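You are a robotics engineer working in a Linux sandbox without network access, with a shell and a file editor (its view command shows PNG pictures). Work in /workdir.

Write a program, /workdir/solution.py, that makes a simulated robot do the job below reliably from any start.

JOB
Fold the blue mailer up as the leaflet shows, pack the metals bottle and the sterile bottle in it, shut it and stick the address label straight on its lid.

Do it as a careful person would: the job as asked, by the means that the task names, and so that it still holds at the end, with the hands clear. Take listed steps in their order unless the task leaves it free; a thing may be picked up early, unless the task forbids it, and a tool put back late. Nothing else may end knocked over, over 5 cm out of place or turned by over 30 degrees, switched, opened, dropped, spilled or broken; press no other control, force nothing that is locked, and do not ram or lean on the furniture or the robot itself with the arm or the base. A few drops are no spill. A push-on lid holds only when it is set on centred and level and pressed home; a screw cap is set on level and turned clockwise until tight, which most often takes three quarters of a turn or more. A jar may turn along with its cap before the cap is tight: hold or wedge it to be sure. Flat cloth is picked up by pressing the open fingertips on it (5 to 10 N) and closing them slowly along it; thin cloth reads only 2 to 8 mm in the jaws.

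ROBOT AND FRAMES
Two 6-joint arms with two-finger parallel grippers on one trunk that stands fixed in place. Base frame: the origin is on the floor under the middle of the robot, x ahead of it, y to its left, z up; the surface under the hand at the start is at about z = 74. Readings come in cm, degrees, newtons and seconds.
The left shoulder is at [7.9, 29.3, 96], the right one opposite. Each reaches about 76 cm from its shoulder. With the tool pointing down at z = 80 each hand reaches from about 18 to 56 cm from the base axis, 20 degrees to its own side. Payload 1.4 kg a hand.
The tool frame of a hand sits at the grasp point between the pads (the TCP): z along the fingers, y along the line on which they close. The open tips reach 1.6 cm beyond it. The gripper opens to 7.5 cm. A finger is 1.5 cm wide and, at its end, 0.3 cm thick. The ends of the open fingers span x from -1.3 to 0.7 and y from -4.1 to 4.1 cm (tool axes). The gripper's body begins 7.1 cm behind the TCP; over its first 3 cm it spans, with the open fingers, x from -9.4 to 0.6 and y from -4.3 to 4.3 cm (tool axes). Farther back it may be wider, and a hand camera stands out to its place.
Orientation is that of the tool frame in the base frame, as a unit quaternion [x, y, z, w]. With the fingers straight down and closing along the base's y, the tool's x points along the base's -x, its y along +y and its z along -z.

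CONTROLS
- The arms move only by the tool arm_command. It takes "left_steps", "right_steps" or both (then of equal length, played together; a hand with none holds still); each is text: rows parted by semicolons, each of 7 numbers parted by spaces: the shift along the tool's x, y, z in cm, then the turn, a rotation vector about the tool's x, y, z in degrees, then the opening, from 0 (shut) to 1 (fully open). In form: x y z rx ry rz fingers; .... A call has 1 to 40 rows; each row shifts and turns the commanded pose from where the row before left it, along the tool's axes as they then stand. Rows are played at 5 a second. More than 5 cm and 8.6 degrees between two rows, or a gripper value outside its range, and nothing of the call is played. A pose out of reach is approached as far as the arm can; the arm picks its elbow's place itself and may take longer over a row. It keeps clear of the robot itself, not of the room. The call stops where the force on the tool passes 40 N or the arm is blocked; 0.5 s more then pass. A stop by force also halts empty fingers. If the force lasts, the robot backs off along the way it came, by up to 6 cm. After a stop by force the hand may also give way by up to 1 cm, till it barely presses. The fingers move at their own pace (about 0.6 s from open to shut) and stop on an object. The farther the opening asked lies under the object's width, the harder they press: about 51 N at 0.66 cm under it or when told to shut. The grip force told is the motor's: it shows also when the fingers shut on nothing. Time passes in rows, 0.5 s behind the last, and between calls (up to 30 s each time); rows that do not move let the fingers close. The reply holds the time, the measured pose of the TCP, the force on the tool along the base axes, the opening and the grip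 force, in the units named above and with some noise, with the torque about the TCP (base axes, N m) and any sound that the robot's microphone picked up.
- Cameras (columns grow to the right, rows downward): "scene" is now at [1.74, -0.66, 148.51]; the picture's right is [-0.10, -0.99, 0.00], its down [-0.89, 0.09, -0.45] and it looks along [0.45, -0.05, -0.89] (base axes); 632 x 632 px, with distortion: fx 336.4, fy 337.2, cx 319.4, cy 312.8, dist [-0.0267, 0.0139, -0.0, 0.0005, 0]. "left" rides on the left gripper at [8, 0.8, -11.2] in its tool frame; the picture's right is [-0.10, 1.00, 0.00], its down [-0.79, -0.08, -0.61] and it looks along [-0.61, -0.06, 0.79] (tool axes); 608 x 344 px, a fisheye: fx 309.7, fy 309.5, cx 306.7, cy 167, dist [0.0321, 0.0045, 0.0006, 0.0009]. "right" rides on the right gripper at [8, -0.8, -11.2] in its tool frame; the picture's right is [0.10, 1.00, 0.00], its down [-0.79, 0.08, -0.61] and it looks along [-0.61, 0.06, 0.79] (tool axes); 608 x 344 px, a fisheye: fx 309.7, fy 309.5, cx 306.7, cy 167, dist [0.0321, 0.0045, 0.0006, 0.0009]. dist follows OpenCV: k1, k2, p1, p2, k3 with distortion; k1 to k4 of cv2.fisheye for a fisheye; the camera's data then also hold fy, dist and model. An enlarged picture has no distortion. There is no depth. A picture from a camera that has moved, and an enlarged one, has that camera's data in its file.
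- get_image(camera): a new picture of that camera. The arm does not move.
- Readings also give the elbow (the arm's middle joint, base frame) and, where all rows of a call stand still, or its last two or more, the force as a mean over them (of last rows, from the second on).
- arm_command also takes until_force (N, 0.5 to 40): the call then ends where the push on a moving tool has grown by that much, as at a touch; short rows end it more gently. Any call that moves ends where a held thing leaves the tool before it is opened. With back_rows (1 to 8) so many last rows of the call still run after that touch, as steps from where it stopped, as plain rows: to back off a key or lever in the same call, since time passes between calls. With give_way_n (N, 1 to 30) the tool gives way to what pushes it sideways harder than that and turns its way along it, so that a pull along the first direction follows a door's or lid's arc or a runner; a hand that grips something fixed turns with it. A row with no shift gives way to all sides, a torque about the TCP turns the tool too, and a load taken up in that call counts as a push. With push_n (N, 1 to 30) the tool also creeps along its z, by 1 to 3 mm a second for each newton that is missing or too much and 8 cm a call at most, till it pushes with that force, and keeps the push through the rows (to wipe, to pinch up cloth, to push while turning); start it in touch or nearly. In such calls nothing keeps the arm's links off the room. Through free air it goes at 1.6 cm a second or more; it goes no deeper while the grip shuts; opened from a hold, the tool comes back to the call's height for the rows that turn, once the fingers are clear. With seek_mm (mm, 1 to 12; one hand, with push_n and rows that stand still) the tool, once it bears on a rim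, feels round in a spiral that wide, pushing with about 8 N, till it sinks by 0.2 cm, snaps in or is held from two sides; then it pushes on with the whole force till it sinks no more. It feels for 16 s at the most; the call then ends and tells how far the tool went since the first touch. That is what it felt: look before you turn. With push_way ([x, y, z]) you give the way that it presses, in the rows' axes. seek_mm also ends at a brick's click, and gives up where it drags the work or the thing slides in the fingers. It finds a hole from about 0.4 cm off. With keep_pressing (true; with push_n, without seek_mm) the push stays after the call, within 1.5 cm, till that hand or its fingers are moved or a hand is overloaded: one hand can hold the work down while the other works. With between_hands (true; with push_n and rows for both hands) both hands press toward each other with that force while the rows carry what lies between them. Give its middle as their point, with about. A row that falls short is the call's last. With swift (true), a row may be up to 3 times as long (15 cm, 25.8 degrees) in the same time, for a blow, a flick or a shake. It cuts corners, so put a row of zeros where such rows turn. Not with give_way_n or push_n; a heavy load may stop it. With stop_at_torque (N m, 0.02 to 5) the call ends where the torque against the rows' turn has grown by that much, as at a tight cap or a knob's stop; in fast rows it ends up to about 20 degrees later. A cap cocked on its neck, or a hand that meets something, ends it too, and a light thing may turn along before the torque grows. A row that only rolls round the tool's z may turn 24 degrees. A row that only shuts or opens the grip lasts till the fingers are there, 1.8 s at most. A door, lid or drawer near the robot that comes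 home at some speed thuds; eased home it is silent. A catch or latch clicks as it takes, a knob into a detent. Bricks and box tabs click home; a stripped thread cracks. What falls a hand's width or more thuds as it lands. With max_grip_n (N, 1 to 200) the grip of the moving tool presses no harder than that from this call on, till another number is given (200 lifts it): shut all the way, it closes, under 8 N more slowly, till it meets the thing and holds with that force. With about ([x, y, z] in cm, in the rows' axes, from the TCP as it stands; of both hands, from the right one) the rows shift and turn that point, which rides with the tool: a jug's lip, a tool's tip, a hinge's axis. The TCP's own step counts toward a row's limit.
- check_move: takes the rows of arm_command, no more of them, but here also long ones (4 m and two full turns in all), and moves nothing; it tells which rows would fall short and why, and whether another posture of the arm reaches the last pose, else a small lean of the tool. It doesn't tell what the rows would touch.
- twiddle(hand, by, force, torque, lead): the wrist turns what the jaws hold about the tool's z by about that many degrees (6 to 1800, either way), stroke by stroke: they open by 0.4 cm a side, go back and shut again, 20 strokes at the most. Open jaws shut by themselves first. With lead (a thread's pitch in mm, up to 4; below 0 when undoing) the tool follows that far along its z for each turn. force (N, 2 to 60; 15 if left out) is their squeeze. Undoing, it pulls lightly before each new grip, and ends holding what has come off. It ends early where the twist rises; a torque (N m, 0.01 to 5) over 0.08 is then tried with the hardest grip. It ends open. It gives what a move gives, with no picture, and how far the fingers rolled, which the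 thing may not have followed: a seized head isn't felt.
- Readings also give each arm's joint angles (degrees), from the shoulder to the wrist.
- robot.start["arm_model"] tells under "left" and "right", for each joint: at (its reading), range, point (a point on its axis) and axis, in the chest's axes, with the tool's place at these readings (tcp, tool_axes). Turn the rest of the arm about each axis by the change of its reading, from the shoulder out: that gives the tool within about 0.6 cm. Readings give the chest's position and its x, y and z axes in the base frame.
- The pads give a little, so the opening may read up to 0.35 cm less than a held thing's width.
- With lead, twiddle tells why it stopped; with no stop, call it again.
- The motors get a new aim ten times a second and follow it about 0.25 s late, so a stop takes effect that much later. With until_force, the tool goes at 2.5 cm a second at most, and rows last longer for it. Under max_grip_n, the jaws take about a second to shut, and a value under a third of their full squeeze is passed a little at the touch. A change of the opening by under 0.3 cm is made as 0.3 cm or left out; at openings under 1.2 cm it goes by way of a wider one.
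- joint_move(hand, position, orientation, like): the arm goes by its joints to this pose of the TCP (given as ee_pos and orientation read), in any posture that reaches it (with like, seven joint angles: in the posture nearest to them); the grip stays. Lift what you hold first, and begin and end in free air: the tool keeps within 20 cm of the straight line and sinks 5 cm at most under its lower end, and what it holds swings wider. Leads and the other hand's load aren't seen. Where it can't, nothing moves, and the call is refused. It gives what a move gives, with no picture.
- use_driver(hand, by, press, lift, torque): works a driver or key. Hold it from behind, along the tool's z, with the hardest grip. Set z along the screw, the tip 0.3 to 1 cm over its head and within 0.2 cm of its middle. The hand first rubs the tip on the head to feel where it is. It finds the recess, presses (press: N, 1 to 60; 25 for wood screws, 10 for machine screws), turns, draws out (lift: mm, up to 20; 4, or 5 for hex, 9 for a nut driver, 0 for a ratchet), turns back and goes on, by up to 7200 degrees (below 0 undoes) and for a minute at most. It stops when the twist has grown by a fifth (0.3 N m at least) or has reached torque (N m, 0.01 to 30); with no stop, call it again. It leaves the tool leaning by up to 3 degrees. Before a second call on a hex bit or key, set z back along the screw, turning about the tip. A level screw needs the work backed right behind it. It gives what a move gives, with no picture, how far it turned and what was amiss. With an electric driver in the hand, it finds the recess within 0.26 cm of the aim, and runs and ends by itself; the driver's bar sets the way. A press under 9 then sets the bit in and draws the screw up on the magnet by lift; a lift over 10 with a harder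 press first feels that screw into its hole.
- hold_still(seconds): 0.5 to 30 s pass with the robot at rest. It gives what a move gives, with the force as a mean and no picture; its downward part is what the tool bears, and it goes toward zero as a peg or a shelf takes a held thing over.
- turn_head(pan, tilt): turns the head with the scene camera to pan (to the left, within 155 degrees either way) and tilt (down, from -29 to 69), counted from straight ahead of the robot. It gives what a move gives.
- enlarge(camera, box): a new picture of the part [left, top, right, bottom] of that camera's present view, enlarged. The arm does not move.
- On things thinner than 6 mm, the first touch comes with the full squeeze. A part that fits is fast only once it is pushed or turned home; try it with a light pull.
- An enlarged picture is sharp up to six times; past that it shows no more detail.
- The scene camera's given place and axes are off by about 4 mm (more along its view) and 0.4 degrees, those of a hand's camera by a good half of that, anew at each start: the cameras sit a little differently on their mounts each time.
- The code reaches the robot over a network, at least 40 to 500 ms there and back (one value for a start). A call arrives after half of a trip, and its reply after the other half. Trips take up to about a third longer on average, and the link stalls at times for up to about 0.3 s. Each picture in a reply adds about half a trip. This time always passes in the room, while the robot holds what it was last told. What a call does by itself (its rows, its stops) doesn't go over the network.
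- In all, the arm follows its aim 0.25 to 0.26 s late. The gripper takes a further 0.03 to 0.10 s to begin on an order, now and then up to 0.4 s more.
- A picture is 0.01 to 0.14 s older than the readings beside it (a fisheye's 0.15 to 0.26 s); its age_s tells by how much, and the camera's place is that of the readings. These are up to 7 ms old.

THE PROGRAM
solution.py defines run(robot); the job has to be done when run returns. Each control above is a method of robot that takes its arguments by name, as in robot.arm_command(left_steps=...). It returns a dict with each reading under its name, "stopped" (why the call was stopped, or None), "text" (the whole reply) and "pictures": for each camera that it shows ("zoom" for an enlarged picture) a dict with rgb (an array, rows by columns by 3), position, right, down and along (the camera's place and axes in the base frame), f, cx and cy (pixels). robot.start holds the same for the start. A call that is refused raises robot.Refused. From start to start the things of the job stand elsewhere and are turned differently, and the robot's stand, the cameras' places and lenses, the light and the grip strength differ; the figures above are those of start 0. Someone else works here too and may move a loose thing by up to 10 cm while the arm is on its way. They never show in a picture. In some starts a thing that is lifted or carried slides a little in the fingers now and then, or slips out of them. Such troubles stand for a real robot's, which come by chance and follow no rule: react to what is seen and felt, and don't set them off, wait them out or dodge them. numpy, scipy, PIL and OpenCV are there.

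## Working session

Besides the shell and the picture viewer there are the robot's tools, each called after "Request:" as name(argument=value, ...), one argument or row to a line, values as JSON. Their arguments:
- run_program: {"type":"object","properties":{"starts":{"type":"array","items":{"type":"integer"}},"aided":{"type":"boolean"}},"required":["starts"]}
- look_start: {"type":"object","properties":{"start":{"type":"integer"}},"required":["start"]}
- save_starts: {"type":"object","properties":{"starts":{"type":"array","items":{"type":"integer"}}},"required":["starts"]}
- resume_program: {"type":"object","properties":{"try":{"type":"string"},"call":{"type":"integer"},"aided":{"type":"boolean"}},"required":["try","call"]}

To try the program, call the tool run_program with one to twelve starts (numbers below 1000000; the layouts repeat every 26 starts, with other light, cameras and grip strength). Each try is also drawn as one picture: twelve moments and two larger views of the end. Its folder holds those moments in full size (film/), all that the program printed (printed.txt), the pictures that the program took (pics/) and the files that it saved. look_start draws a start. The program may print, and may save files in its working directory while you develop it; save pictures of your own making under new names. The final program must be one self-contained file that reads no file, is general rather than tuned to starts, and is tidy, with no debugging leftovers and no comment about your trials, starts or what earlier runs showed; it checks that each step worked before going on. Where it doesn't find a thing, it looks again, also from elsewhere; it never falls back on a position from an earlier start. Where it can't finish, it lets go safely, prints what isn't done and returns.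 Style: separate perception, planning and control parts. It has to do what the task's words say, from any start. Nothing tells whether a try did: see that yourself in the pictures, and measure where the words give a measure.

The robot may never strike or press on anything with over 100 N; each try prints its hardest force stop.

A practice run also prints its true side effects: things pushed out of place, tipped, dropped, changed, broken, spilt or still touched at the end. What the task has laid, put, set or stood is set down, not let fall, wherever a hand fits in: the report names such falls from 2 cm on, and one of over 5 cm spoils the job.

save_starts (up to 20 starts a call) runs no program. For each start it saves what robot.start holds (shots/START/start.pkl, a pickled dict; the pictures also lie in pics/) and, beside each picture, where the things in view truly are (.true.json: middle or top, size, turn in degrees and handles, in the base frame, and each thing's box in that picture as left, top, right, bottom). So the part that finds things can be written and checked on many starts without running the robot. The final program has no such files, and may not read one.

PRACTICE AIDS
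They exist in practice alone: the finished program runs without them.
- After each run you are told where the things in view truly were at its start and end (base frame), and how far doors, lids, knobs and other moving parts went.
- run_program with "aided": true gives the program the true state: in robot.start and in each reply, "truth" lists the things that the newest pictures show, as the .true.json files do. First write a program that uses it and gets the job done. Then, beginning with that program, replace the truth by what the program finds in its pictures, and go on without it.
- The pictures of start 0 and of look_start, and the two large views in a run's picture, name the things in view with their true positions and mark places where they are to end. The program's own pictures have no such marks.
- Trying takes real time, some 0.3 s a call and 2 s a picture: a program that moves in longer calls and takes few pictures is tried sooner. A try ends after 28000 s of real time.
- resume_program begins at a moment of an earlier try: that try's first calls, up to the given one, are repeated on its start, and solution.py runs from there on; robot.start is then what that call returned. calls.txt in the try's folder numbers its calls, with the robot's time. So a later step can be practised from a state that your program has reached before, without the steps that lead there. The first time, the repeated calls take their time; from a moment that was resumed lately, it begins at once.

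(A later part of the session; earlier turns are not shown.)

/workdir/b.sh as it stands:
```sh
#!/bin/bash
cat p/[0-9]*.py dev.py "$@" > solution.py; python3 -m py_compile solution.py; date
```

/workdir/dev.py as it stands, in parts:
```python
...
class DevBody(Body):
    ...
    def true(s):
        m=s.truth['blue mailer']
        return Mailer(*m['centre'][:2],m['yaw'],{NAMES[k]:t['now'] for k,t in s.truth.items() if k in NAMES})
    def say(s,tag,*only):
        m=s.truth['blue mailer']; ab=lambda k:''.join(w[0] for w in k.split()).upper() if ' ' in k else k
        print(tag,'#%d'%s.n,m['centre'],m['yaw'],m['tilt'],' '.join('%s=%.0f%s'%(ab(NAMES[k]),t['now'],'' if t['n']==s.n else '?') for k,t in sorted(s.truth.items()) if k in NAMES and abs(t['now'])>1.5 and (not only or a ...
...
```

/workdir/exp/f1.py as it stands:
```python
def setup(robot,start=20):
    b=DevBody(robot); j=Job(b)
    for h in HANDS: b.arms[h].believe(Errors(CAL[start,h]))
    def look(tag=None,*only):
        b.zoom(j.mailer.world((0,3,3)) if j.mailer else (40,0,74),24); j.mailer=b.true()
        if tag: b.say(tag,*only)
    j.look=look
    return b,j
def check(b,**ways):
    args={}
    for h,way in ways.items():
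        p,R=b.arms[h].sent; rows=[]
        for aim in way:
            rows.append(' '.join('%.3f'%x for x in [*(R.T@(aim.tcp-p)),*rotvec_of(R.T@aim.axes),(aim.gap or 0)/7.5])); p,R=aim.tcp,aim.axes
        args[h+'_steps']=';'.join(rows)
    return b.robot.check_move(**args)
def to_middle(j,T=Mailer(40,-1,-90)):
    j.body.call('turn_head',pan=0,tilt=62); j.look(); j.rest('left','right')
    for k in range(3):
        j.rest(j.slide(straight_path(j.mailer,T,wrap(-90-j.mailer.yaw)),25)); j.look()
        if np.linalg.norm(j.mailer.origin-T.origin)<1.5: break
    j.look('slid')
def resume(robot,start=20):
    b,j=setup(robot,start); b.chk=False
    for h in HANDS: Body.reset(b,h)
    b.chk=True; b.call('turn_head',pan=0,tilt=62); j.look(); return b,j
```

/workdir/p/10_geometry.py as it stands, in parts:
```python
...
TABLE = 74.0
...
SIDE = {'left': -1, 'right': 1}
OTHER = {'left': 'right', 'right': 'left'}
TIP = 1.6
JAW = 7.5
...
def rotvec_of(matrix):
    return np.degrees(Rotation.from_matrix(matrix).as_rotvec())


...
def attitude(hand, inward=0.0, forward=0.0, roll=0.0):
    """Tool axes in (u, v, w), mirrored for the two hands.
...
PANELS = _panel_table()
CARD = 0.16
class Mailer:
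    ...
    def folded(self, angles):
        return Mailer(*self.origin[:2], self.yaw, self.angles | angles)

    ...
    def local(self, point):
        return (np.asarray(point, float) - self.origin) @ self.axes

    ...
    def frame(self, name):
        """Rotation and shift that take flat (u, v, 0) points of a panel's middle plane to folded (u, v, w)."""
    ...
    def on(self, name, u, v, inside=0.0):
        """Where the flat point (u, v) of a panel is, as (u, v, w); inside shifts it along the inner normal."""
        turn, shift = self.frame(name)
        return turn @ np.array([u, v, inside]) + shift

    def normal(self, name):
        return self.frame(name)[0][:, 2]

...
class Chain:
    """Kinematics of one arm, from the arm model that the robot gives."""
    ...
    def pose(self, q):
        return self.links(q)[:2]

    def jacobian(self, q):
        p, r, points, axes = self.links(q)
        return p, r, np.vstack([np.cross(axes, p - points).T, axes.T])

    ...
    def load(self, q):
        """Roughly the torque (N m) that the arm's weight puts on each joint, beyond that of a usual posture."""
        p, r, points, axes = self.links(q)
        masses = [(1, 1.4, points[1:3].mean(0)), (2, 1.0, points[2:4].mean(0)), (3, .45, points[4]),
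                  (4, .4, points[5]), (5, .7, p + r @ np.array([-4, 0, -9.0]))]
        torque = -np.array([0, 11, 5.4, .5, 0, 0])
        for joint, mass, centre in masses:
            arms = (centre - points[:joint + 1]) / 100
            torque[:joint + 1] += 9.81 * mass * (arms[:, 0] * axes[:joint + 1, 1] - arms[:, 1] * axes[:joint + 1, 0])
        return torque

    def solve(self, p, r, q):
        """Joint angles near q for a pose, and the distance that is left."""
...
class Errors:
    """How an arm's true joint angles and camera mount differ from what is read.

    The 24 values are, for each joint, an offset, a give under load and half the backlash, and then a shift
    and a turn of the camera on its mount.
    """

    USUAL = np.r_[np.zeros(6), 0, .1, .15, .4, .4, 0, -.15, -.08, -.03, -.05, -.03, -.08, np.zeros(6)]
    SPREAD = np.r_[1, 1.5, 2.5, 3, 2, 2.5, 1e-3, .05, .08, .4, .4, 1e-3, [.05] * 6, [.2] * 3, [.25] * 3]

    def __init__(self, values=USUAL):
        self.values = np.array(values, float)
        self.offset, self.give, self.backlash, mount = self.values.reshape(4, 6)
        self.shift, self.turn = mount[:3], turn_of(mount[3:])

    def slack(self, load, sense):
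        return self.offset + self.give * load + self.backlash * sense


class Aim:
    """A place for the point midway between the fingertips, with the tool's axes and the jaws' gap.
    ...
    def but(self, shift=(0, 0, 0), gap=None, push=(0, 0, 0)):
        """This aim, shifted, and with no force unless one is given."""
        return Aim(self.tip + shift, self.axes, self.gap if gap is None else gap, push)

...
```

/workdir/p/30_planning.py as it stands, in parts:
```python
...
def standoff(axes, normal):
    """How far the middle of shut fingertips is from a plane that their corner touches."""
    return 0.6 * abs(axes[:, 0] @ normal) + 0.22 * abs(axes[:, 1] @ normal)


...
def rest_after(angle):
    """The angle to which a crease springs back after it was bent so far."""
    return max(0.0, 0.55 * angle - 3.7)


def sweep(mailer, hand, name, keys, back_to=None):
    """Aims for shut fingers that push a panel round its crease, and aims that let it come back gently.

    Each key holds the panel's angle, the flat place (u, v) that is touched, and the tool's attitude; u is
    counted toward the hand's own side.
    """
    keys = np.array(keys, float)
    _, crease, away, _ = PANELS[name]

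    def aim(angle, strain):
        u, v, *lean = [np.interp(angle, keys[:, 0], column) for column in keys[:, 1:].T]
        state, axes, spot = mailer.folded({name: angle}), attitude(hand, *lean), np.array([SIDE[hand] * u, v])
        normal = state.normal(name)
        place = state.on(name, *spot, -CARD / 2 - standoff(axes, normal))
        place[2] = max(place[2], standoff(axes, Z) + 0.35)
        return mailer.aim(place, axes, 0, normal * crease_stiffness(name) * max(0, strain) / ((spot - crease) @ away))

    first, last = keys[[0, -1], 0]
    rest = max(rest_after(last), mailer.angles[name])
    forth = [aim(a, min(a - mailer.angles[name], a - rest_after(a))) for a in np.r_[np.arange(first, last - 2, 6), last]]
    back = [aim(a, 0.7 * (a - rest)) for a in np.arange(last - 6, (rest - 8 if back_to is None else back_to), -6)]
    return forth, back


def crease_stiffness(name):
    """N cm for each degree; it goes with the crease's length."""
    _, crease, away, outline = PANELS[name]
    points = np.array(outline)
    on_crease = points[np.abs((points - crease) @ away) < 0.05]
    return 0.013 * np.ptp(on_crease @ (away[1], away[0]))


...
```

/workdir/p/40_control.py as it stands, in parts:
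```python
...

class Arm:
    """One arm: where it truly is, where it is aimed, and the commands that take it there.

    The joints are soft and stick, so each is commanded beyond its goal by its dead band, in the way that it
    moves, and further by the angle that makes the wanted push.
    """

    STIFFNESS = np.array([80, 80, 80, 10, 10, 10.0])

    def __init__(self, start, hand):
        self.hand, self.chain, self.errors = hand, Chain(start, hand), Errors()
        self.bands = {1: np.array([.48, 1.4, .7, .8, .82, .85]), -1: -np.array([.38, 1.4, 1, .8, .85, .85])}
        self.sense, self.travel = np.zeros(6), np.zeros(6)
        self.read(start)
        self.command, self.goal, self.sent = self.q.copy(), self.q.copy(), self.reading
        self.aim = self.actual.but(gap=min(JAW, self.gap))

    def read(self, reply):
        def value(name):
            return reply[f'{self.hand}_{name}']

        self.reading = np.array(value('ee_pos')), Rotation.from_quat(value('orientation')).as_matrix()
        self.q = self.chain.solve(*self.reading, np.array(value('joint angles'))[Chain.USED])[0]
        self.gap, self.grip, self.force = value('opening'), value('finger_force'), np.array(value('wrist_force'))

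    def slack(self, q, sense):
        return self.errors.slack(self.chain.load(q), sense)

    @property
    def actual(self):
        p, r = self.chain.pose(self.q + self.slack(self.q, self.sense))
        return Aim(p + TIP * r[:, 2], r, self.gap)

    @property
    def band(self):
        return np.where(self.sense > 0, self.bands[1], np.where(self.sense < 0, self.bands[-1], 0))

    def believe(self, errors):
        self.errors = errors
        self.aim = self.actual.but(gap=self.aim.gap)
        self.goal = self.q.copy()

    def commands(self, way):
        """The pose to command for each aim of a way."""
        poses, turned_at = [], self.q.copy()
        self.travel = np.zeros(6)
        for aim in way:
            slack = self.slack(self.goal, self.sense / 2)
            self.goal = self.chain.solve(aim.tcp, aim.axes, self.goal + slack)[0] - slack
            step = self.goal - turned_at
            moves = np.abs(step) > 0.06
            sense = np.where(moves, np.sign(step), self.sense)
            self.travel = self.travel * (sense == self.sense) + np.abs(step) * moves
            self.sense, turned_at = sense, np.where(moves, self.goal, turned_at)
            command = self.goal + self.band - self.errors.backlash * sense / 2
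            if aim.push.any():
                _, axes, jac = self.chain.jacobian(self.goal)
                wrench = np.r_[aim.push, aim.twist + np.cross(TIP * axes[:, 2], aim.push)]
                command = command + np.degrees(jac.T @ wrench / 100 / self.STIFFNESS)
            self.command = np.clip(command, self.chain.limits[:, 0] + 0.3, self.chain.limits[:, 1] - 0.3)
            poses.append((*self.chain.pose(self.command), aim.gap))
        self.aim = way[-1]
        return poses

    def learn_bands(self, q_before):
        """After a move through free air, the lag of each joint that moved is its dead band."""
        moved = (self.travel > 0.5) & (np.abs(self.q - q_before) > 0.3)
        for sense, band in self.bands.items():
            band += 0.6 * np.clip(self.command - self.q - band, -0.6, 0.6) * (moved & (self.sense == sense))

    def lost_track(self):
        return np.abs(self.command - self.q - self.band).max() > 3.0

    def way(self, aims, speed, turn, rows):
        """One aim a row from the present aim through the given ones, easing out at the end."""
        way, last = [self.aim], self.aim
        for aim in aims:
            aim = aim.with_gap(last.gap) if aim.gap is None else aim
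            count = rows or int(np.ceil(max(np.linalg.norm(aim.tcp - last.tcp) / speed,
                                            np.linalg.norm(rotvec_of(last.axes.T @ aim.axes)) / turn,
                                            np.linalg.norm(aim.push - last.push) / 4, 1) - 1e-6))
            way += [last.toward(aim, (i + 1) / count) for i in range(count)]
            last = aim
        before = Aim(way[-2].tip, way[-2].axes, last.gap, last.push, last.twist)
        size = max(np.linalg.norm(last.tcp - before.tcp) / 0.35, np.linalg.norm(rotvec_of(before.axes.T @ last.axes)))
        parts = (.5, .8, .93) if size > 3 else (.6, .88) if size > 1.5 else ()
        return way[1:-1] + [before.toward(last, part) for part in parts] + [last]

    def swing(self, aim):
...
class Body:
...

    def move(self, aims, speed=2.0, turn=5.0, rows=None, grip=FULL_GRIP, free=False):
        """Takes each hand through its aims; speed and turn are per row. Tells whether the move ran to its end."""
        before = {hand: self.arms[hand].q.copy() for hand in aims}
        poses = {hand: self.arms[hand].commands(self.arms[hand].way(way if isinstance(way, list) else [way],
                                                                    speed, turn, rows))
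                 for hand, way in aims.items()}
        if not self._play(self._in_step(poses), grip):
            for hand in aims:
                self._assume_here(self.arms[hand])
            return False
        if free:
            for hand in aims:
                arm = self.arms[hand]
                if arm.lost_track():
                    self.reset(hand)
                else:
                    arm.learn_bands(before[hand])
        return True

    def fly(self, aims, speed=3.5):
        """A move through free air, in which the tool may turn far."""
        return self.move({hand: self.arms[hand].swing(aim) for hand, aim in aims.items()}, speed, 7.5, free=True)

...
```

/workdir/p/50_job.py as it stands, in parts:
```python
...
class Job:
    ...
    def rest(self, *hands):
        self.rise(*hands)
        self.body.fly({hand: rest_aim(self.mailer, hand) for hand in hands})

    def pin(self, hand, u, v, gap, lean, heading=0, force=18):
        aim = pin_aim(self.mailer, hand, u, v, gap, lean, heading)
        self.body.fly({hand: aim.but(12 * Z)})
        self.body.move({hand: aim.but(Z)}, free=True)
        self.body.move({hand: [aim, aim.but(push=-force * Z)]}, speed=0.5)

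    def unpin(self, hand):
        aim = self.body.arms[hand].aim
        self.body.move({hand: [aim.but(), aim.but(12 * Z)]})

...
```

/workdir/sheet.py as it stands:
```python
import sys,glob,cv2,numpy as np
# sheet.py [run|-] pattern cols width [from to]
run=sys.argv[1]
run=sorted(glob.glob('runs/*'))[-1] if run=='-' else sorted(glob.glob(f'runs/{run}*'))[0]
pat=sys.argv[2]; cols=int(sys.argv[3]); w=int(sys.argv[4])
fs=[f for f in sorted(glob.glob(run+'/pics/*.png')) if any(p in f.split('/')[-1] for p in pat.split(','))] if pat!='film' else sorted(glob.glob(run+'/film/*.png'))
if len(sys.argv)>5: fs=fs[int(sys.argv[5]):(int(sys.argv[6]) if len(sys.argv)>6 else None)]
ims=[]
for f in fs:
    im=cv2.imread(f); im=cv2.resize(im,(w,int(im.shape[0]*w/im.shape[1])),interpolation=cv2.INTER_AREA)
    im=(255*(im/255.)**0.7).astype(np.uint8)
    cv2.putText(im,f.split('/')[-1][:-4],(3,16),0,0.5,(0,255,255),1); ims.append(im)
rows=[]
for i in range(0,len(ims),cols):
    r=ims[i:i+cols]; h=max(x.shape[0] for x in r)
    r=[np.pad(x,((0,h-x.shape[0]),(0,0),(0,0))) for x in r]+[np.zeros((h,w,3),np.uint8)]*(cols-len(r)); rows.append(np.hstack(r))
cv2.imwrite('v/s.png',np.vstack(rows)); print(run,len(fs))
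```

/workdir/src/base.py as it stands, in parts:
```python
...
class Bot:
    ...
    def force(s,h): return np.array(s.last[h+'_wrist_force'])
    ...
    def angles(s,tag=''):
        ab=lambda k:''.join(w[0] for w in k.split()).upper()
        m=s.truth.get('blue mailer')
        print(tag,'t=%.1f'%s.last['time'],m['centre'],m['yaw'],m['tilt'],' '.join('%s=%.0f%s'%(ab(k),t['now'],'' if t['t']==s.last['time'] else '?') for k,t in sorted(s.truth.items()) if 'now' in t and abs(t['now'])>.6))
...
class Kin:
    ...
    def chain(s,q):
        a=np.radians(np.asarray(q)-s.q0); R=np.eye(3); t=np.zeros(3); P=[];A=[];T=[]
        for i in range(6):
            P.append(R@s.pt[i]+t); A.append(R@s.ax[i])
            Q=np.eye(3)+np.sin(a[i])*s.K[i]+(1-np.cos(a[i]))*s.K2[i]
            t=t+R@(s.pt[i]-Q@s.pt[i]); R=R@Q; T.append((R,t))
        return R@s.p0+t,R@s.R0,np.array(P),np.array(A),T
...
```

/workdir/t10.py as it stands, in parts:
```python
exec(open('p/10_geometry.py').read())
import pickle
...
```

View /workdir/v/s.png

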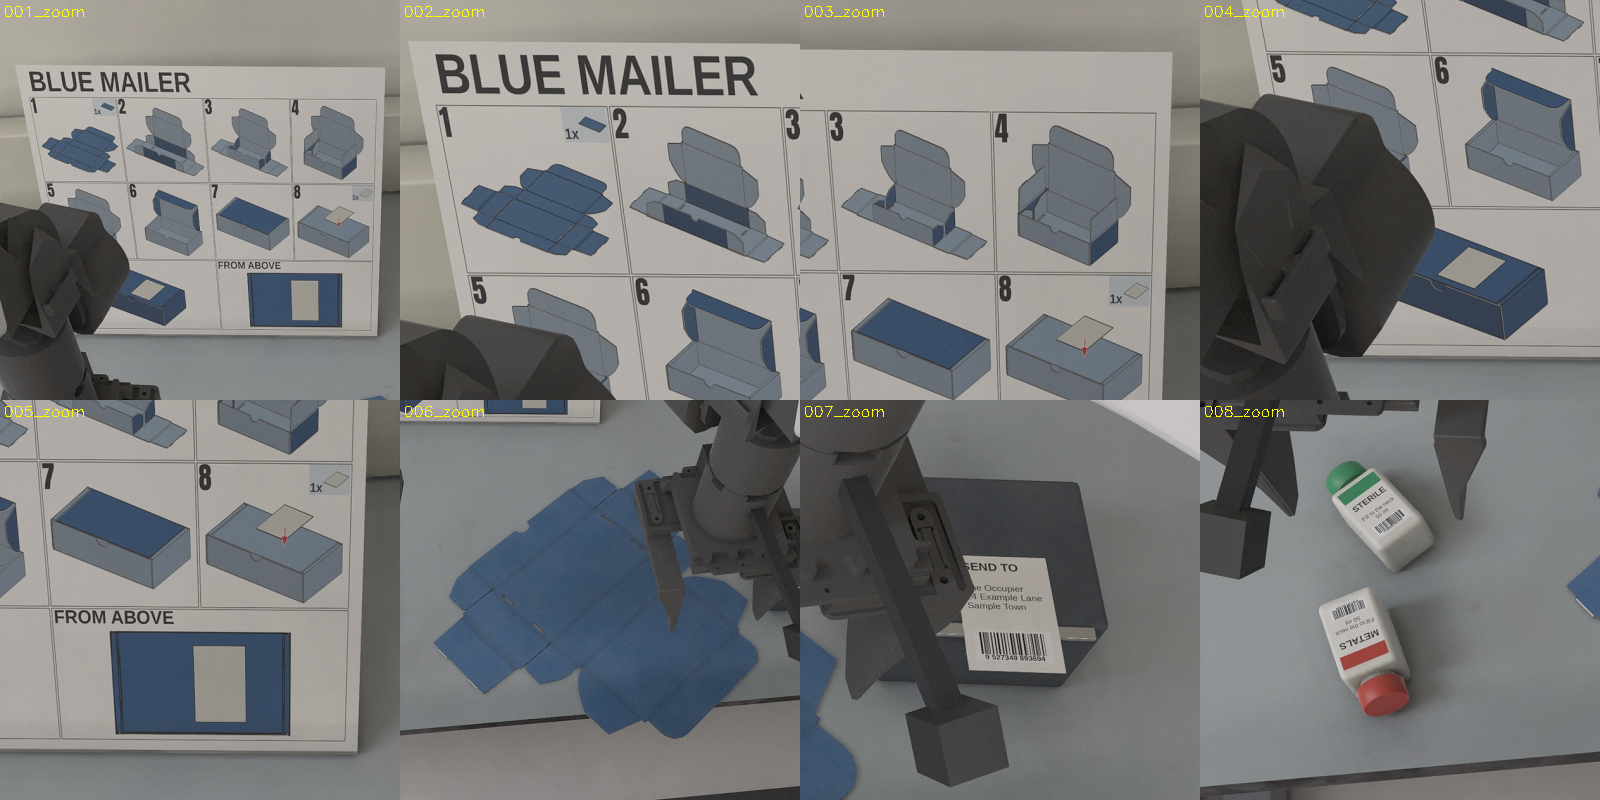

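```bash
cd /workdir && python3 - <<'E'
import re
s=open('p/10_geometry.py').read()
s=s.replace('''"""Roughly the torque (N m) that the arm's weight puts on each joint, beyond that of a usual posture."""''','''"""Roughly the torque (N m) that the arm's weight puts on each joint."""''')
s=s.replace("        torque = -np.array([0, 11, 5.4, .5, 0, 0])\n","        torque = np.zeros(6)\n")
s=s.replace("        return self.offset + self.give * load + self.backlash * sense","        return self.offset + self.give * (load - self.USUAL_LOAD) + self.backlash * sense")
s=s.replace("    SPREAD = np.r_[1, 1.5","    USUAL_LOAD = np.array([0, 11, 5.4, .5, 0, 0])\n    SPREAD = np.r_[1, 1.5")
open('p/10_geometry.py','w').write(s)
s=open('p/40_control.py').read()
a=s.index('class Arm:'); b=s.index('    def way(self')
s=s[:a]+'''class Arm:
    """One arm: where it truly is, where it is aimed, and the commands that take it there.

    The joints are soft and stick, so each is commanded beyond its goal by its dead band, in the way that it
    moves, and further by the angle that makes the wanted push. The dead band grows with the joint's load.
    """

    STIFFNESS = np.array([80, 80, 80, 10, 10, 10.0])
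    BAND_PER_LOAD = np.array([.12, .12, .12, .5, .8, .8])
    TRIM_LIMIT = np.array([1.2, 1.5, 1.5, 5, 5, 3])

    def __init__(self, start, hand):
        self.hand, self.chain, self.errors = hand, Chain(start, hand), Errors()
        self.bands = {1: np.array([.45, .1, .12, .5, .65, .75]), -1: -np.array([.45, .48, .4, .7, .88, .82])}
        self.lessons = {1: np.ones(6), -1: np.ones(6)}
        self.sense, self.travel, self.band, self.trim = np.zeros((4, 6))
        self.read(start)
        self.command, self.goal, self.sent = self.q.copy(), self.q.copy(), self.reading
        self.aim = self.actual.but(gap=min(JAW, self.gap))

    def read(self, reply):
        def value(name):
            return reply[f'{self.hand}_{name}']

        self.reading = np.array(value('ee_pos')), Rotation.from_quat(value('orientation')).as_matrix()
        self.q = self.chain.solve(*self.reading, np.array(value('joint angles'))[Chain.USED])[0]
        self.gap, self.grip, self.force = value('opening'), value('finger_force'), np.array(value('wrist_force'))

    def slack(self, q, sense):
        return self.errors.slack(self.chain.load(q), sense)

    @property
    def actual(self):
        p, r = self.chain.pose(self.q + self.slack(self.q, self.sense))
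        return Aim(p + TIP * r[:, 2], r, self.gap)

    def believe(self, errors):
        self.errors = errors
        self.aim = self.actual.but(gap=self.aim.gap)
        self.goal = self.q.copy()

    def commands(self, way):
        """The pose to command for each aim of a way."""
        poses, turned_at = [], self.goal if self.trim.any() else self.q
        self.travel = np.zeros(6)
        for aim in way:
            slack = self.slack(self.goal, self.sense / 2)
            self.goal = self.chain.solve(aim.tcp, aim.axes, self.goal + slack)[0] - slack
            step = self.goal - turned_at
            moves = np.abs(step) > 0.06
            sense = np.where(moves, np.sign(step), self.sense)
            self.travel = self.travel * (sense == self.sense) + np.abs(step) * moves
            self.sense, turned_at = sense, np.where(moves, self.goal, turned_at)
            _, axes, jac = self.chain.jacobian(self.goal)
            torque = jac.T @ np.r_[aim.push, aim.twist + np.cross(TIP * axes[:, 2], aim.push)] / 100
            self.band = (self.bands[1] * (sense > 0) + self.bands[-1] * (sense < 0)
                         + sense * self.BAND_PER_LOAD * np.abs(self.chain.load(self.goal) - torque))
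            command = (self.goal + self.band - self.errors.backlash * sense / 2 + self.trim
                       + np.degrees(torque / self.STIFFNESS))
            self.command = np.clip(command, self.chain.limits[:, 0] + 0.3, self.chain.limits[:, 1] - 0.3)
            poses.append((*self.chain.pose(self.command), aim.gap))
        self.aim = way[-1]
        return poses

    def learn_bands(self, q_before):
        """After a move through free air, the lag of each joint that moved is its dead band."""
        moved = (self.travel > 0.8) & (np.abs(self.q - q_before) > 0.5)
        for sense, band in self.bands.items():
            taught = moved & (self.sense == sense)
            self.lessons[sense] = np.minimum(self.lessons[sense] + taught, 8)
            band += np.clip(self.command - self.q - self.band, -0.6, 0.6) * taught / self.lessons[sense]

    def take_up_lag(self, gain=0.8):
        """Adds what the joints lag behind their goal to the commands that follow."""
        lag = self.goal - self.errors.backlash * self.sense / 2 - self.q
        self.trim = np.clip(self.trim + gain * lag, -self.TRIM_LIMIT, self.TRIM_LIMIT)

    def lost_track(self):
        return np.abs(self.command - self.q - self.band).max() > 3.0

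'''+s[b:]
s=s.replace('''    def move(self, aims, speed=2.0, turn=5.0, rows=None, grip=FULL_GRIP, free=False):
        """Takes each hand through its aims; speed and turn are per row. Tells whether the move ran to its end."""
        before = {hand: self.arms[hand].q.copy() for hand in aims}
''','''    def move(self, aims, speed=2.0, turn=5.0, rows=None, grip=FULL_GRIP, free=False, trimmed=False):
        """Takes each hand through its aims; speed and turn are per row. Tells whether the move ran to its end."""
        before = {hand: self.arms[hand].q.copy() for hand in aims}
        for hand in aims:
            self.arms[hand].trim *= trimmed
''')
s=s.replace('''    def fly(self''','''    def follow(self, hand, aims, chunk=3, **options):
        """Takes a hand through its aims a few at a time, making up for its lag in between."""
        for first in range(0, len(aims), chunk):
            if not self.move({hand: aims[first:first + chunk]}, trimmed=True, **options):
                return False
            self.arms[hand].take_up_lag()
        return True

    def fly(self''')
open('p/40_control.py','w').write(s)
E
cat > exp/g0.py <<'E'
def play(b,j,hand,aims,tag,n=3,*only,every=1,**k):
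    for c,i in enumerate(range(0,len(aims),n)):
        ok=b.follow(hand,aims[i:i+n],n,**k); a=b.arms[hand]; m=b.true()
        e=j.mailer.local(a.actual.tip)-j.mailer.local(a.aim.tip)
        if c%every==every-1 or i+n>=len(aims): b.say('%s e%s F%s'%(tag,e.round(1),a.force.round(0)),*only)
        if not ok: return False
def touch(b,hand,aim):
    a=b.arms[hand]; low=aim.but(Z*(TABLE+standoff(aim.axes,Z)-aim.tip[2]))
    b.move({hand:[low,low.but(-.4*Z,push=-3*Z)]},speed=.4); dz=a.actual.tip[2]-low.tip[2]; print('touch',round(dz,2),a.force.round(0))
    b.move({hand:[aim.but((dz+.6)*Z),aim.but(dz*Z)]},speed=.4); print(' up',(a.actual.tip-a.aim.tip).round(2))
    return dz

def L(m,*d): return m.axes@np.array(d,float)
E
cat > exp/g2.py <<'E'
def run(robot):
    b,j=resume(robot); m=j.mailer; b.chk=False
    j.pin('left',1,-2.3,4.5,38,20,20); j.look('pinned %s'%b.arms['left'].force); m=j.mailer
    keys=[(8,11.3,16,55,15,0),(30,10,15.5,55,10,0),(50,8,14.5,55,0,0),(80,7,12,58,-10,0),(108,6.5,10.5,55,-10,0)]
    W,B=sweep(m,'right','back',keys)
    out=W[0].but(L(m,4,0,0))
    b.fly({'right':out.but(8*Z)}); b.move({'right':out},free=True)
    play(b,j,'right',W,'back',6,'back','wing','lid',speed=1); j.look()
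    b.move({'right':B},speed=1.5)
    b.move({'right':[B[-1].but(L(m,2,1,-.5)),B[-1].but(L(m,10,1,0))]}); j.rest('right'); j.unpin('left')
    j.pin('left',3,2.2,4,35,0,18); j.look('back 1'); m=j.mailer
    keys=[(6,5.5,-9.8,20,25,90),(55,5.5,-9.6,28,24,88),(80,5.5,-8.8,32,20,85),(110,5.5,-8.5,35,12,80),(168,5.5,-8.7,35,0,75)]
    W,B=sweep(m,'right','front',keys); out=W[0].but(L(m,0,-1.8,0))
    b.fly({'right':out.but(9*Z)}); b.move({'right':out.but(Z)},free=True); dz=touch(b,'right',out); W=[w.but(dz*Z*(i<3),push=w.push) for i,w in enumerate(W)]
    play(b,j,'right',W,'front',3,'front',speed=.8); j.look()
    b.move({'right':B},speed=1)
    b.move({'right':[B[-1].but(L(m,0,-1.5,0)),B[-1].but(L(m,3,-1.5,8))]}); j.rest('right'); j.unpin('left'); j.rest('left'); j.look('front done'); m=j.mailer
E
./b.sh exp/f1.py exp/g0.py exp/g2.py
```

```text
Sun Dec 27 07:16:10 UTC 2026
```

Request:
resume_program(
  try="036_start20",
  call=96,
  aided=true,
)

```text
start 20: the program ran to its end; ended at 300 s after 47 calls; force stops 0; side effects: none; picture: runs/044_start20/film.png
truly, at the start (base frame, cm): blue mailer middle [37.1, 5.7, 74.1], turned -92.0 degrees; metals bottle middle [34.9, 36.2, 75.7], turned 122.0 degrees; blue mailer inside top [37.5, 5.6, 74.2], turned -92.0 degrees; sterile bottle middle [55.1, 32.0, 75.7], turned -4.0 degrees; address label middle [40.3, -43.4, 81.5], turned -75.0 degrees; blue mailer left inner wall middle [37.8, 23.2, 74.1], turned to 0.0 degrees (shut 90.0, open 0.0); blue mailer left wall top middle [37.7, 20.5, 74.1], turned to 0.0 degrees (shut 90.0, open 0.0); blue mailer right front ear middle [29.1, -5.7, 74.1], turned to -0.0 degrees (shut 90.0, open 0.0); blue mailer left front ear middle [29.9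, 17.6, 74.1], turned to -0.0 degrees (shut 90.0, open 0.0); blue mailer left outer wall middle [37.6, 17.8, 74.1], turned to 0.0 degrees (shut 90.0, open 0.0); blue mailer right outer wall middle [36.7, -6.4, 74.1], turned to 0.0 degrees (shut 90.0, open 0.0); blue mailer right wall top middle [36.6, -9.2, 74.1], turned to 0.0 degrees (shut 90.0, open 0.0); blue mailer right inner wall middle [36.5, -11.8, 74.1], turned to 0.0 degrees (shut 90.0, open 0.0); blue mailer left back ear middle [45.2, 17.0, 74.1], turned to 0.0 degrees (shut 90.0, open 0.0); blue mailer front wall middle [29.4, 5.9, 74.1], turned to 0.0 degrees (shut 90.0, open 0.0); blue mailer right back ear middle [44.3, -6.2, 74.1], turned to 0.0 degrees (shut 90.0, open 0.0)
truly, at the end (base frame, cm): blue mailer middle [41.0, 1.6, 74.1], turned -92.0 degrees; metals bottle middle [34.9, 36.2, 75.7], turned 122.0 degrees; blue mailer inside top [41.4, 1.6, 74.2], turned -92.0 degrees; sterile bottle middle [55.1, 32.0, 75.7], turned -4.0 degrees; address label middle [40.3, -43.4, 81.5], turned -75.0 degrees; blue mailer left inner wall middle [41.7, 19.1, 74.1], turned to -0.0 degrees (shut 90.0, open 0.0); blue mailer left front ear middle [35.1, 13.4, 76.2], turned to 0.0 degrees (shut 90.0, open 0.0); blue mailer right inner wall middle [40.4, -15.8, 74.8], turned to 15.4 degrees (shut 90.0, open 0.0); blue mailer right front ear middle [34.3, -9.8, 76.2], turned to 1.1 degrees (shut 90.0, open 0.0); blue mailer left wall top middle [41.6, 16.4, 74.1], turned to -0.0 degrees (shut 90.0, open 0.0); blue mailer right wall top middle [40.5, -13.2, 74.1], turned to 0.5 degrees (shut 90.0, open 0.0); blue mailer left outer wall middle [41.5, 13.7, 74.1], turned to 0.0 degrees (shut 90.0, open 0.0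); blue mailer right outer wall middle [40.6, -10.5, 74.1], turned to 0.1 degrees (shut 90.0, open 0.0); blue mailer left back ear middle [48.4, 13.0, 75.7], turned to 0.2 degrees (shut 90.0, open 0.0); blue mailer right back ear middle [47.2, -10.2, 76.2], turned to 15.9 degrees (shut 90.0, open 0.0); blue mailer left lid wing middle [54.2, 11.7, 81.3], turned to 0.5 degrees (shut 90.0, open 0.0)
truly, parts that move: blue mailer left inner wall turns from 90 (shut) to 0 (open) degrees: 0 at the start, 0 to 0 on the way, -0 at the end; blue mailer left wall top turns from 90 (shut) to 0 (open) degrees: 0 at the start, 0 to 0 on the way, -0 at the end; blue mailer right front ear turns from 90 (shut) to 0 (open) degrees: -0 at the start, -0 to 1.3 on the way, 1.1 at the end; blue mailer left front ear turns from 90 (shut) to 0 (open) degrees: -0 at the start, -0 to 0.1 on the way, 0 at the end; blue mailer left outer wall turns from 90 (shut) to 0 (open) degrees: 0 at the start, 0 to 0.1 on the way, 0 at the end; blue mailer right outer wall turns from 90 (shut) to 0 (open) degrees: 0 at the start, -0.1 to 0.2 on the way, 0.1 at the end; blue mailer right wall top turns from 90 (shut) to 0 (open) degrees: 0 at the start, 0 to 0.5 on the way, 0.5 at the end; blue mailer right inner wall turns from 90 (shut) to 0 (open) degrees: 0 at the start, 0 to 15.4 on the way, 15.4 at the end
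pinned [-0.4 -1.2 16.7] #9 [40.3, 1.8, 74.1] -96.0 0 back=17 front=16 RBE=16 RI=15?
back e[ 0.6  0.4 -0.2] F[-0. -2. -2.] #12 [40.4, 1.8, 74.1] -96.0 0 back=30 RBE=16 RW=42
back e[-0.3 -0.2  0.5] F[ 5. -1. -2.] #13 [40.4, 1.8, 74.1] -96.0 0 back=77 lid=6 RBE=16 RW=20
back e[0.  1.1 0.4] F[ 8. -2.  1.] #14 [40.4, 1.8, 74.1] -96.0 0 back=97 lid=-5 RBE=16 RW=20
back 1 #24 [40.4, 1.8, 74.1] -96.0 0 back=46 front=16 RBE=16 RI=15? RW=20?
touch 0.23 [-5. -3. 17.]
 up [-0.17 -0.08  0.06]
front e[ 0.  -0.3 -0.3] F[ 1.  3. -2.] #29 [40.4, 1.8, 74.1] -96.0 0 front=16
front e[-0.2 -0.2  0. ] F[-1.  3. -1.] #30 [40.4, 1.8, 74.1] -96.0 0 front=31
front e[-0.1 -0.2  0.1] F[-2.  4. -2.] #31 [40.5, 1.8, 74.1] -95.0 0 front=47
front e[ 0.3 -0.6 -0. ] F[-10.  -2.   5.] #32 [40.9, 1.7, 74.1] -93.0 0 front=50
front e[0.2 1.2 0.3] F[-5. -1.  2.] #33 [41.0, 1.7, 74.1] -92.0 0 front=87
front e[-0.   0.9  0.2] F[-6. -2.  2.] #34 [41.0, 1.7, 74.1] -92.0 0 front=98
front e[-0.1  0.1 -0.1] F[-6. -0.  2.] #35 [41.0, 1.7, 74.1] -92.0 0 front=104
front e[ 0.3 -0.9 -0.4] F[-6. -0.  3.] #36 [41.0, 1.7, 74.1] -92.0 0 front=106
front e[ 0.5 -1.8 -0.7] F[-6. -1.  4.] #37 [41.0, 1.7, 74.1] -92.0 0 front=110
front e[ 0.5 -1.8 -0.4] F[-9. -1.  6.] #38 [41.0, 1.7, 74.1] -92.0 0 front=113
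front done #47 [41.0, 1.6, 74.1] -92.0 0 back=44? front=64? RBE=16 RI=15 RW=20?
```

```bash
cd /workdir && python3 sheet.py - zoom 3 520
```

```text
runs/044_start20 7
```

View /workdir/v/s.png

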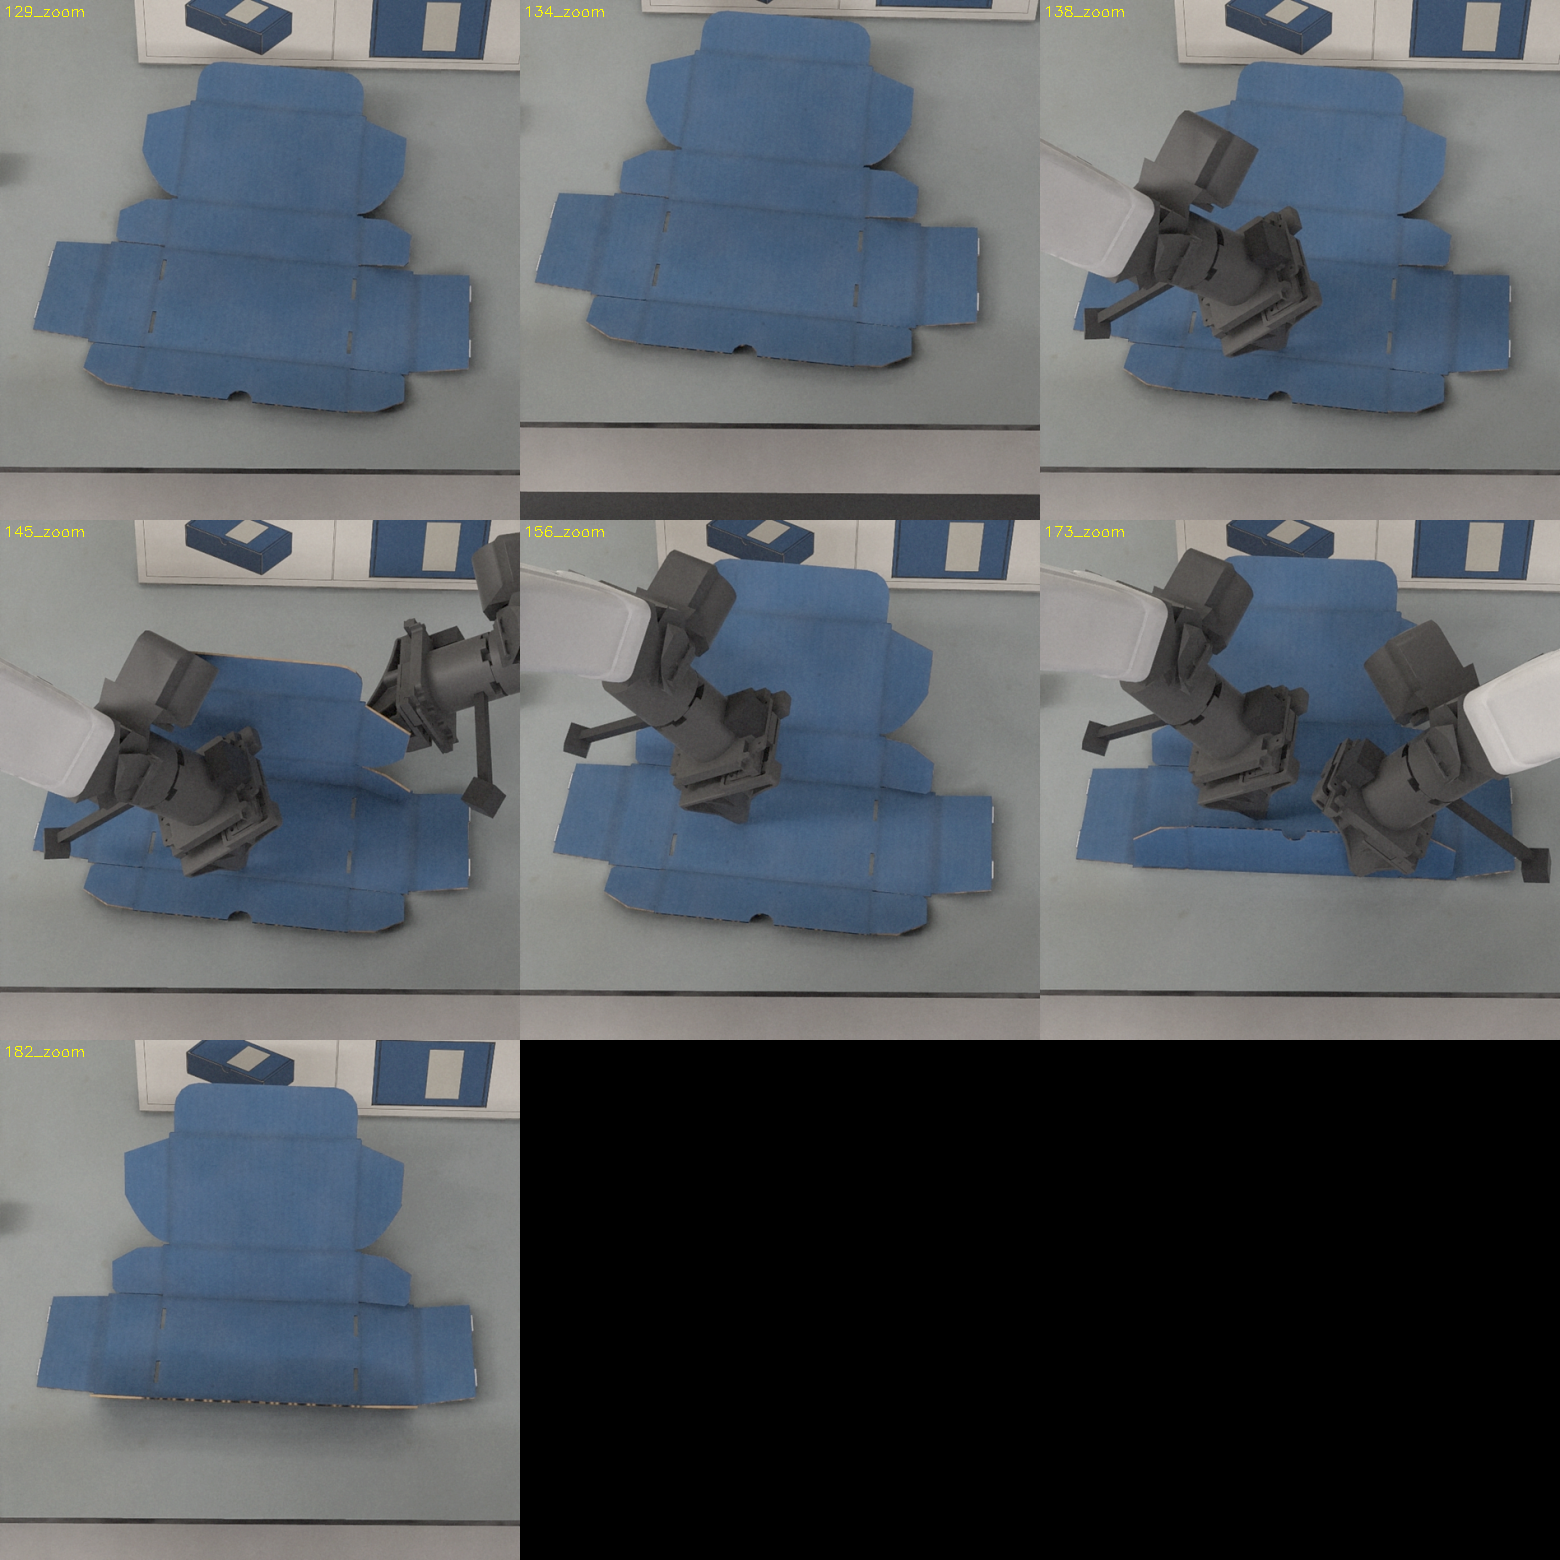

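```bash
cd /workdir && python3 - <<'E'
s=open('p/30_planning.py').read()
a=s.index('def sweep('); b=s.index('def crease_stiffness')
s=s[:a]+'''SHUT_FINGERS = np.array([(x, side * (0.22 + 0.177 * depth), -depth) for depth in np.arange(0, 3.01, 0.05)
                         for x in (0.6, -0.6 - 0.93 * depth) for side in (-1, 1)])


def behind_panel(state, name, spot, axes):
    """Where shut fingertips are, level with a flat spot of a panel, when the fingers touch it from outside."""
    _, _, away, outline = PANELS[name]
    turn = state.frame(name)[0]
    points = SHUT_FINGERS @ axes.T @ turn
    under = points[:, :2] @ away <= max((np.array(outline) - spot) @ away)
    return state.on(name, *spot, -CARD / 2 - points[under, 2].max())


def sweep(mailer, hand, name, keys, back_to=None):
    """Aims for shut fingers that push a panel round its crease, and aims that let it come back gently.

    Each key holds the panel's angle, the flat place (u, v) that is touched, and the tool's attitude; u is
    counted toward the hand's own side.
    """
    keys = np.array(keys, float)
    _, crease, away, _ = PANELS[name]

    def aim(angle, strain):
        u, v, *lean = [np.interp(angle, keys[:, 0], column) for column in keys[:, 1:].T]
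        state, axes, spot = mailer.folded({name: angle}), attitude(hand, *lean), np.array([SIDE[hand] * u, v])
        place = behind_panel(state, name, spot, axes)
        place[2] = max(place[2], standoff(axes, Z) + 0.35)
        force = crease_stiffness(name) * max(0, strain) / ((spot - crease) @ away)
        return mailer.aim(place, axes, 0, force * state.normal(name))

    first, last = keys[[0, -1], 0]
    rest = max(rest_after(last), mailer.angles[name])
    forth = [aim(a, min(a - mailer.angles[name], a - rest_after(a))) for a in np.r_[np.arange(first, last - 2, 6), last]]
    back = [aim(a, 0.7 * (a - rest)) for a in np.arange(last - 6, (rest - 8 if back_to is None else back_to), -6)]
    return forth, back


'''+s[b:]
open('p/30_planning.py','w').write(s)
s=open('p/40_control.py').read()
s=s.replace("self.sense, self.travel, self.band, self.trim = np.zeros((4, 6))","self.sense, self.travel, self.band, self.trim, self.torque = np.zeros((5, 6))")
s=s.replace("return self.errors.slack(self.chain.load(q), sense)","return self.errors.slack(self.chain.load(q) - self.torque, sense)")
s=s.replace('''            slack = self.slack(self.goal, self.sense / 2)
            self.goal = self.chain.solve''','''            _, axes, jac = self.chain.jacobian(self.goal)
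            self.torque = jac.T @ np.r_[aim.push, aim.twist + np.cross(TIP * axes[:, 2], aim.push)] / 100
            slack = self.slack(self.goal, self.sense / 2)
            self.goal = self.chain.solve''')
s=s.replace('''            _, axes, jac = self.chain.jacobian(self.goal)
            torque = jac.T @ np.r_[aim.push, aim.twist + np.cross(TIP * axes[:, 2], aim.push)] / 100
''','')
s=s.replace("np.abs(self.chain.load(self.goal) - torque))","np.abs(self.chain.load(self.goal) - self.torque))").replace("np.degrees(torque / self.STIFFNESS)","np.degrees(self.torque / self.STIFFNESS)")
a=s.index('    def follow('); b=s.index('    def fly(')
s=s[:a]+'''    def follow(self, hand, aims, lead=2, **options):
        """Takes a hand along aims against a load, never aiming far ahead of where it has got to.

        Gives the number of the aim that was reached.
        """
        arm, reached, aimed = self.arms[hand], 0, -1
        tips = np.array([aim.tip for aim in aims])
        for _ in range(len(aims) // lead + 6):
            aimed, first = min(max(aimed, reached + lead), len(aims) - 1), aimed + 1
            if not self.move({hand: aims[min(first, aimed):aimed + 1]}, trimmed=True, **options):
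                break
            reached = int(np.linalg.norm(tips - arm.actual.tip, axis=1).argmin())
            self.watch(hand, aimed, reached)
            if reached == len(aims) - 1:
                break
            arm.take_up_lag()
        return reached

'''+s[b:]
open('p/40_control.py','w').write(s)
s=open('dev.py').read()
s+='''
    only=(); every=1; wn=0; ref=None
    def watch(s,hand,aimed,reached):
        s.wn+=1
        if s.wn%s.every: return
        a=s.arms[hand]; m=s.true(); o=s.arms[OTHER[hand]]
        t='%d/%d e%s F%s'%(reached,aimed,((a.actual.tip-a.aim.tip)@m.axes).round(1),a.force.round(0))
        if s.ref is not None: t+=' pin%s%.0f'%((o.actual.tip-s.ref.tip)[:2].round(1),rotvec_of(o.actual.axes@s.ref.axes.T)[2])
        s.say(t,*s.only)
'''
open('dev.py','w').write(s)
E
cat > exp/g0.py <<'E'
def play(b,j,hand,aims,*only,every=1,lead=2,**k):
    b.only=only; b.every=every; b.ref=b.arms[OTHER[hand]].actual
    r=b.follow(hand,aims,lead,**k); b.every=1; b.watch(hand,len(aims)-1,r)
def touch(b,hand,aim):
    a=b.arms[hand]; low=aim.but(Z*(TABLE+standoff(aim.axes,Z)-aim.tip[2]))
    b.move({hand:[low,low.but(-.4*Z,push=-3*Z)]},speed=.4); dz=a.actual.tip[2]-low.tip[2]; print('touch',round(dz,2),a.force.round(0))
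    b.move({hand:[aim.but((dz+.6)*Z),aim.but(dz*Z)]},speed=.4); print(' up',(a.actual.tip-a.aim.tip).round(2))
    return dz

def L(m,*d): return m.axes@np.array(d,float)
E
grep -n "get_image\|enlarge" runs/044_start20/calls.txt | tail -8; tail -3 runs/044_start20/calls.txt | cut -c1-150
```

```text
96:96 199.6 s enlarge
100:100 203.7 s get_image
101:101 204.2 s enlarge
105:105 212.8 s enlarge
111:111 227.7 s enlarge
120:120 250.8 s enlarge
135:135 278.6 s enlarge
143:143 299.4 s enlarge
141 295.5 s arm_command
142 299.1 s arm_command
143 299.4 s enlarge
```

```bash
cd /workdir && cat > exp/g2.py <<'E'
def run(robot):
    b,j=resume(robot); m=j.mailer; b.chk=False
    j.unpin('left'); j.pin('left',3,2.2,4,35,0,20); j.look('back 1'); m=j.mailer
    keys=[(8,5.5,-10.1,20,25,90),(45,5.5,-9.6,25,25,90),(72,5.5,-9.35,30,24,88),(96,5.5,-8.9,32,20,85),(130,5.5,-9.0,35,10,80),(168,5.5,-9.2,35,0,75)]
    W,B=sweep(m,'right','front',keys); out=W[0].but(L(m,0,-1.8,0))
    b.fly({'right':out.but(9*Z)}); b.move({'right':out.but(Z)},free=True); dz=touch(b,'right',out); W=[w.but(dz*Z,push=w.push) for i,w in enumerate(W)]
    play(b,j,'right',W,'front',speed=.8); j.look()
    b.move({'right':B},speed=1)
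    b.move({'right':[B[-1].but(L(m,0,-1.5,0)),B[-1].but(L(m,3,-1.5,8))]}); j.rest('right'); j.unpin('left'); j.rest('left'); j.look('front done'); m=j.mailer
E
./b.sh exp/f1.py exp/g0.py exp/g2.py
```

```text
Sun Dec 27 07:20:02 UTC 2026
```

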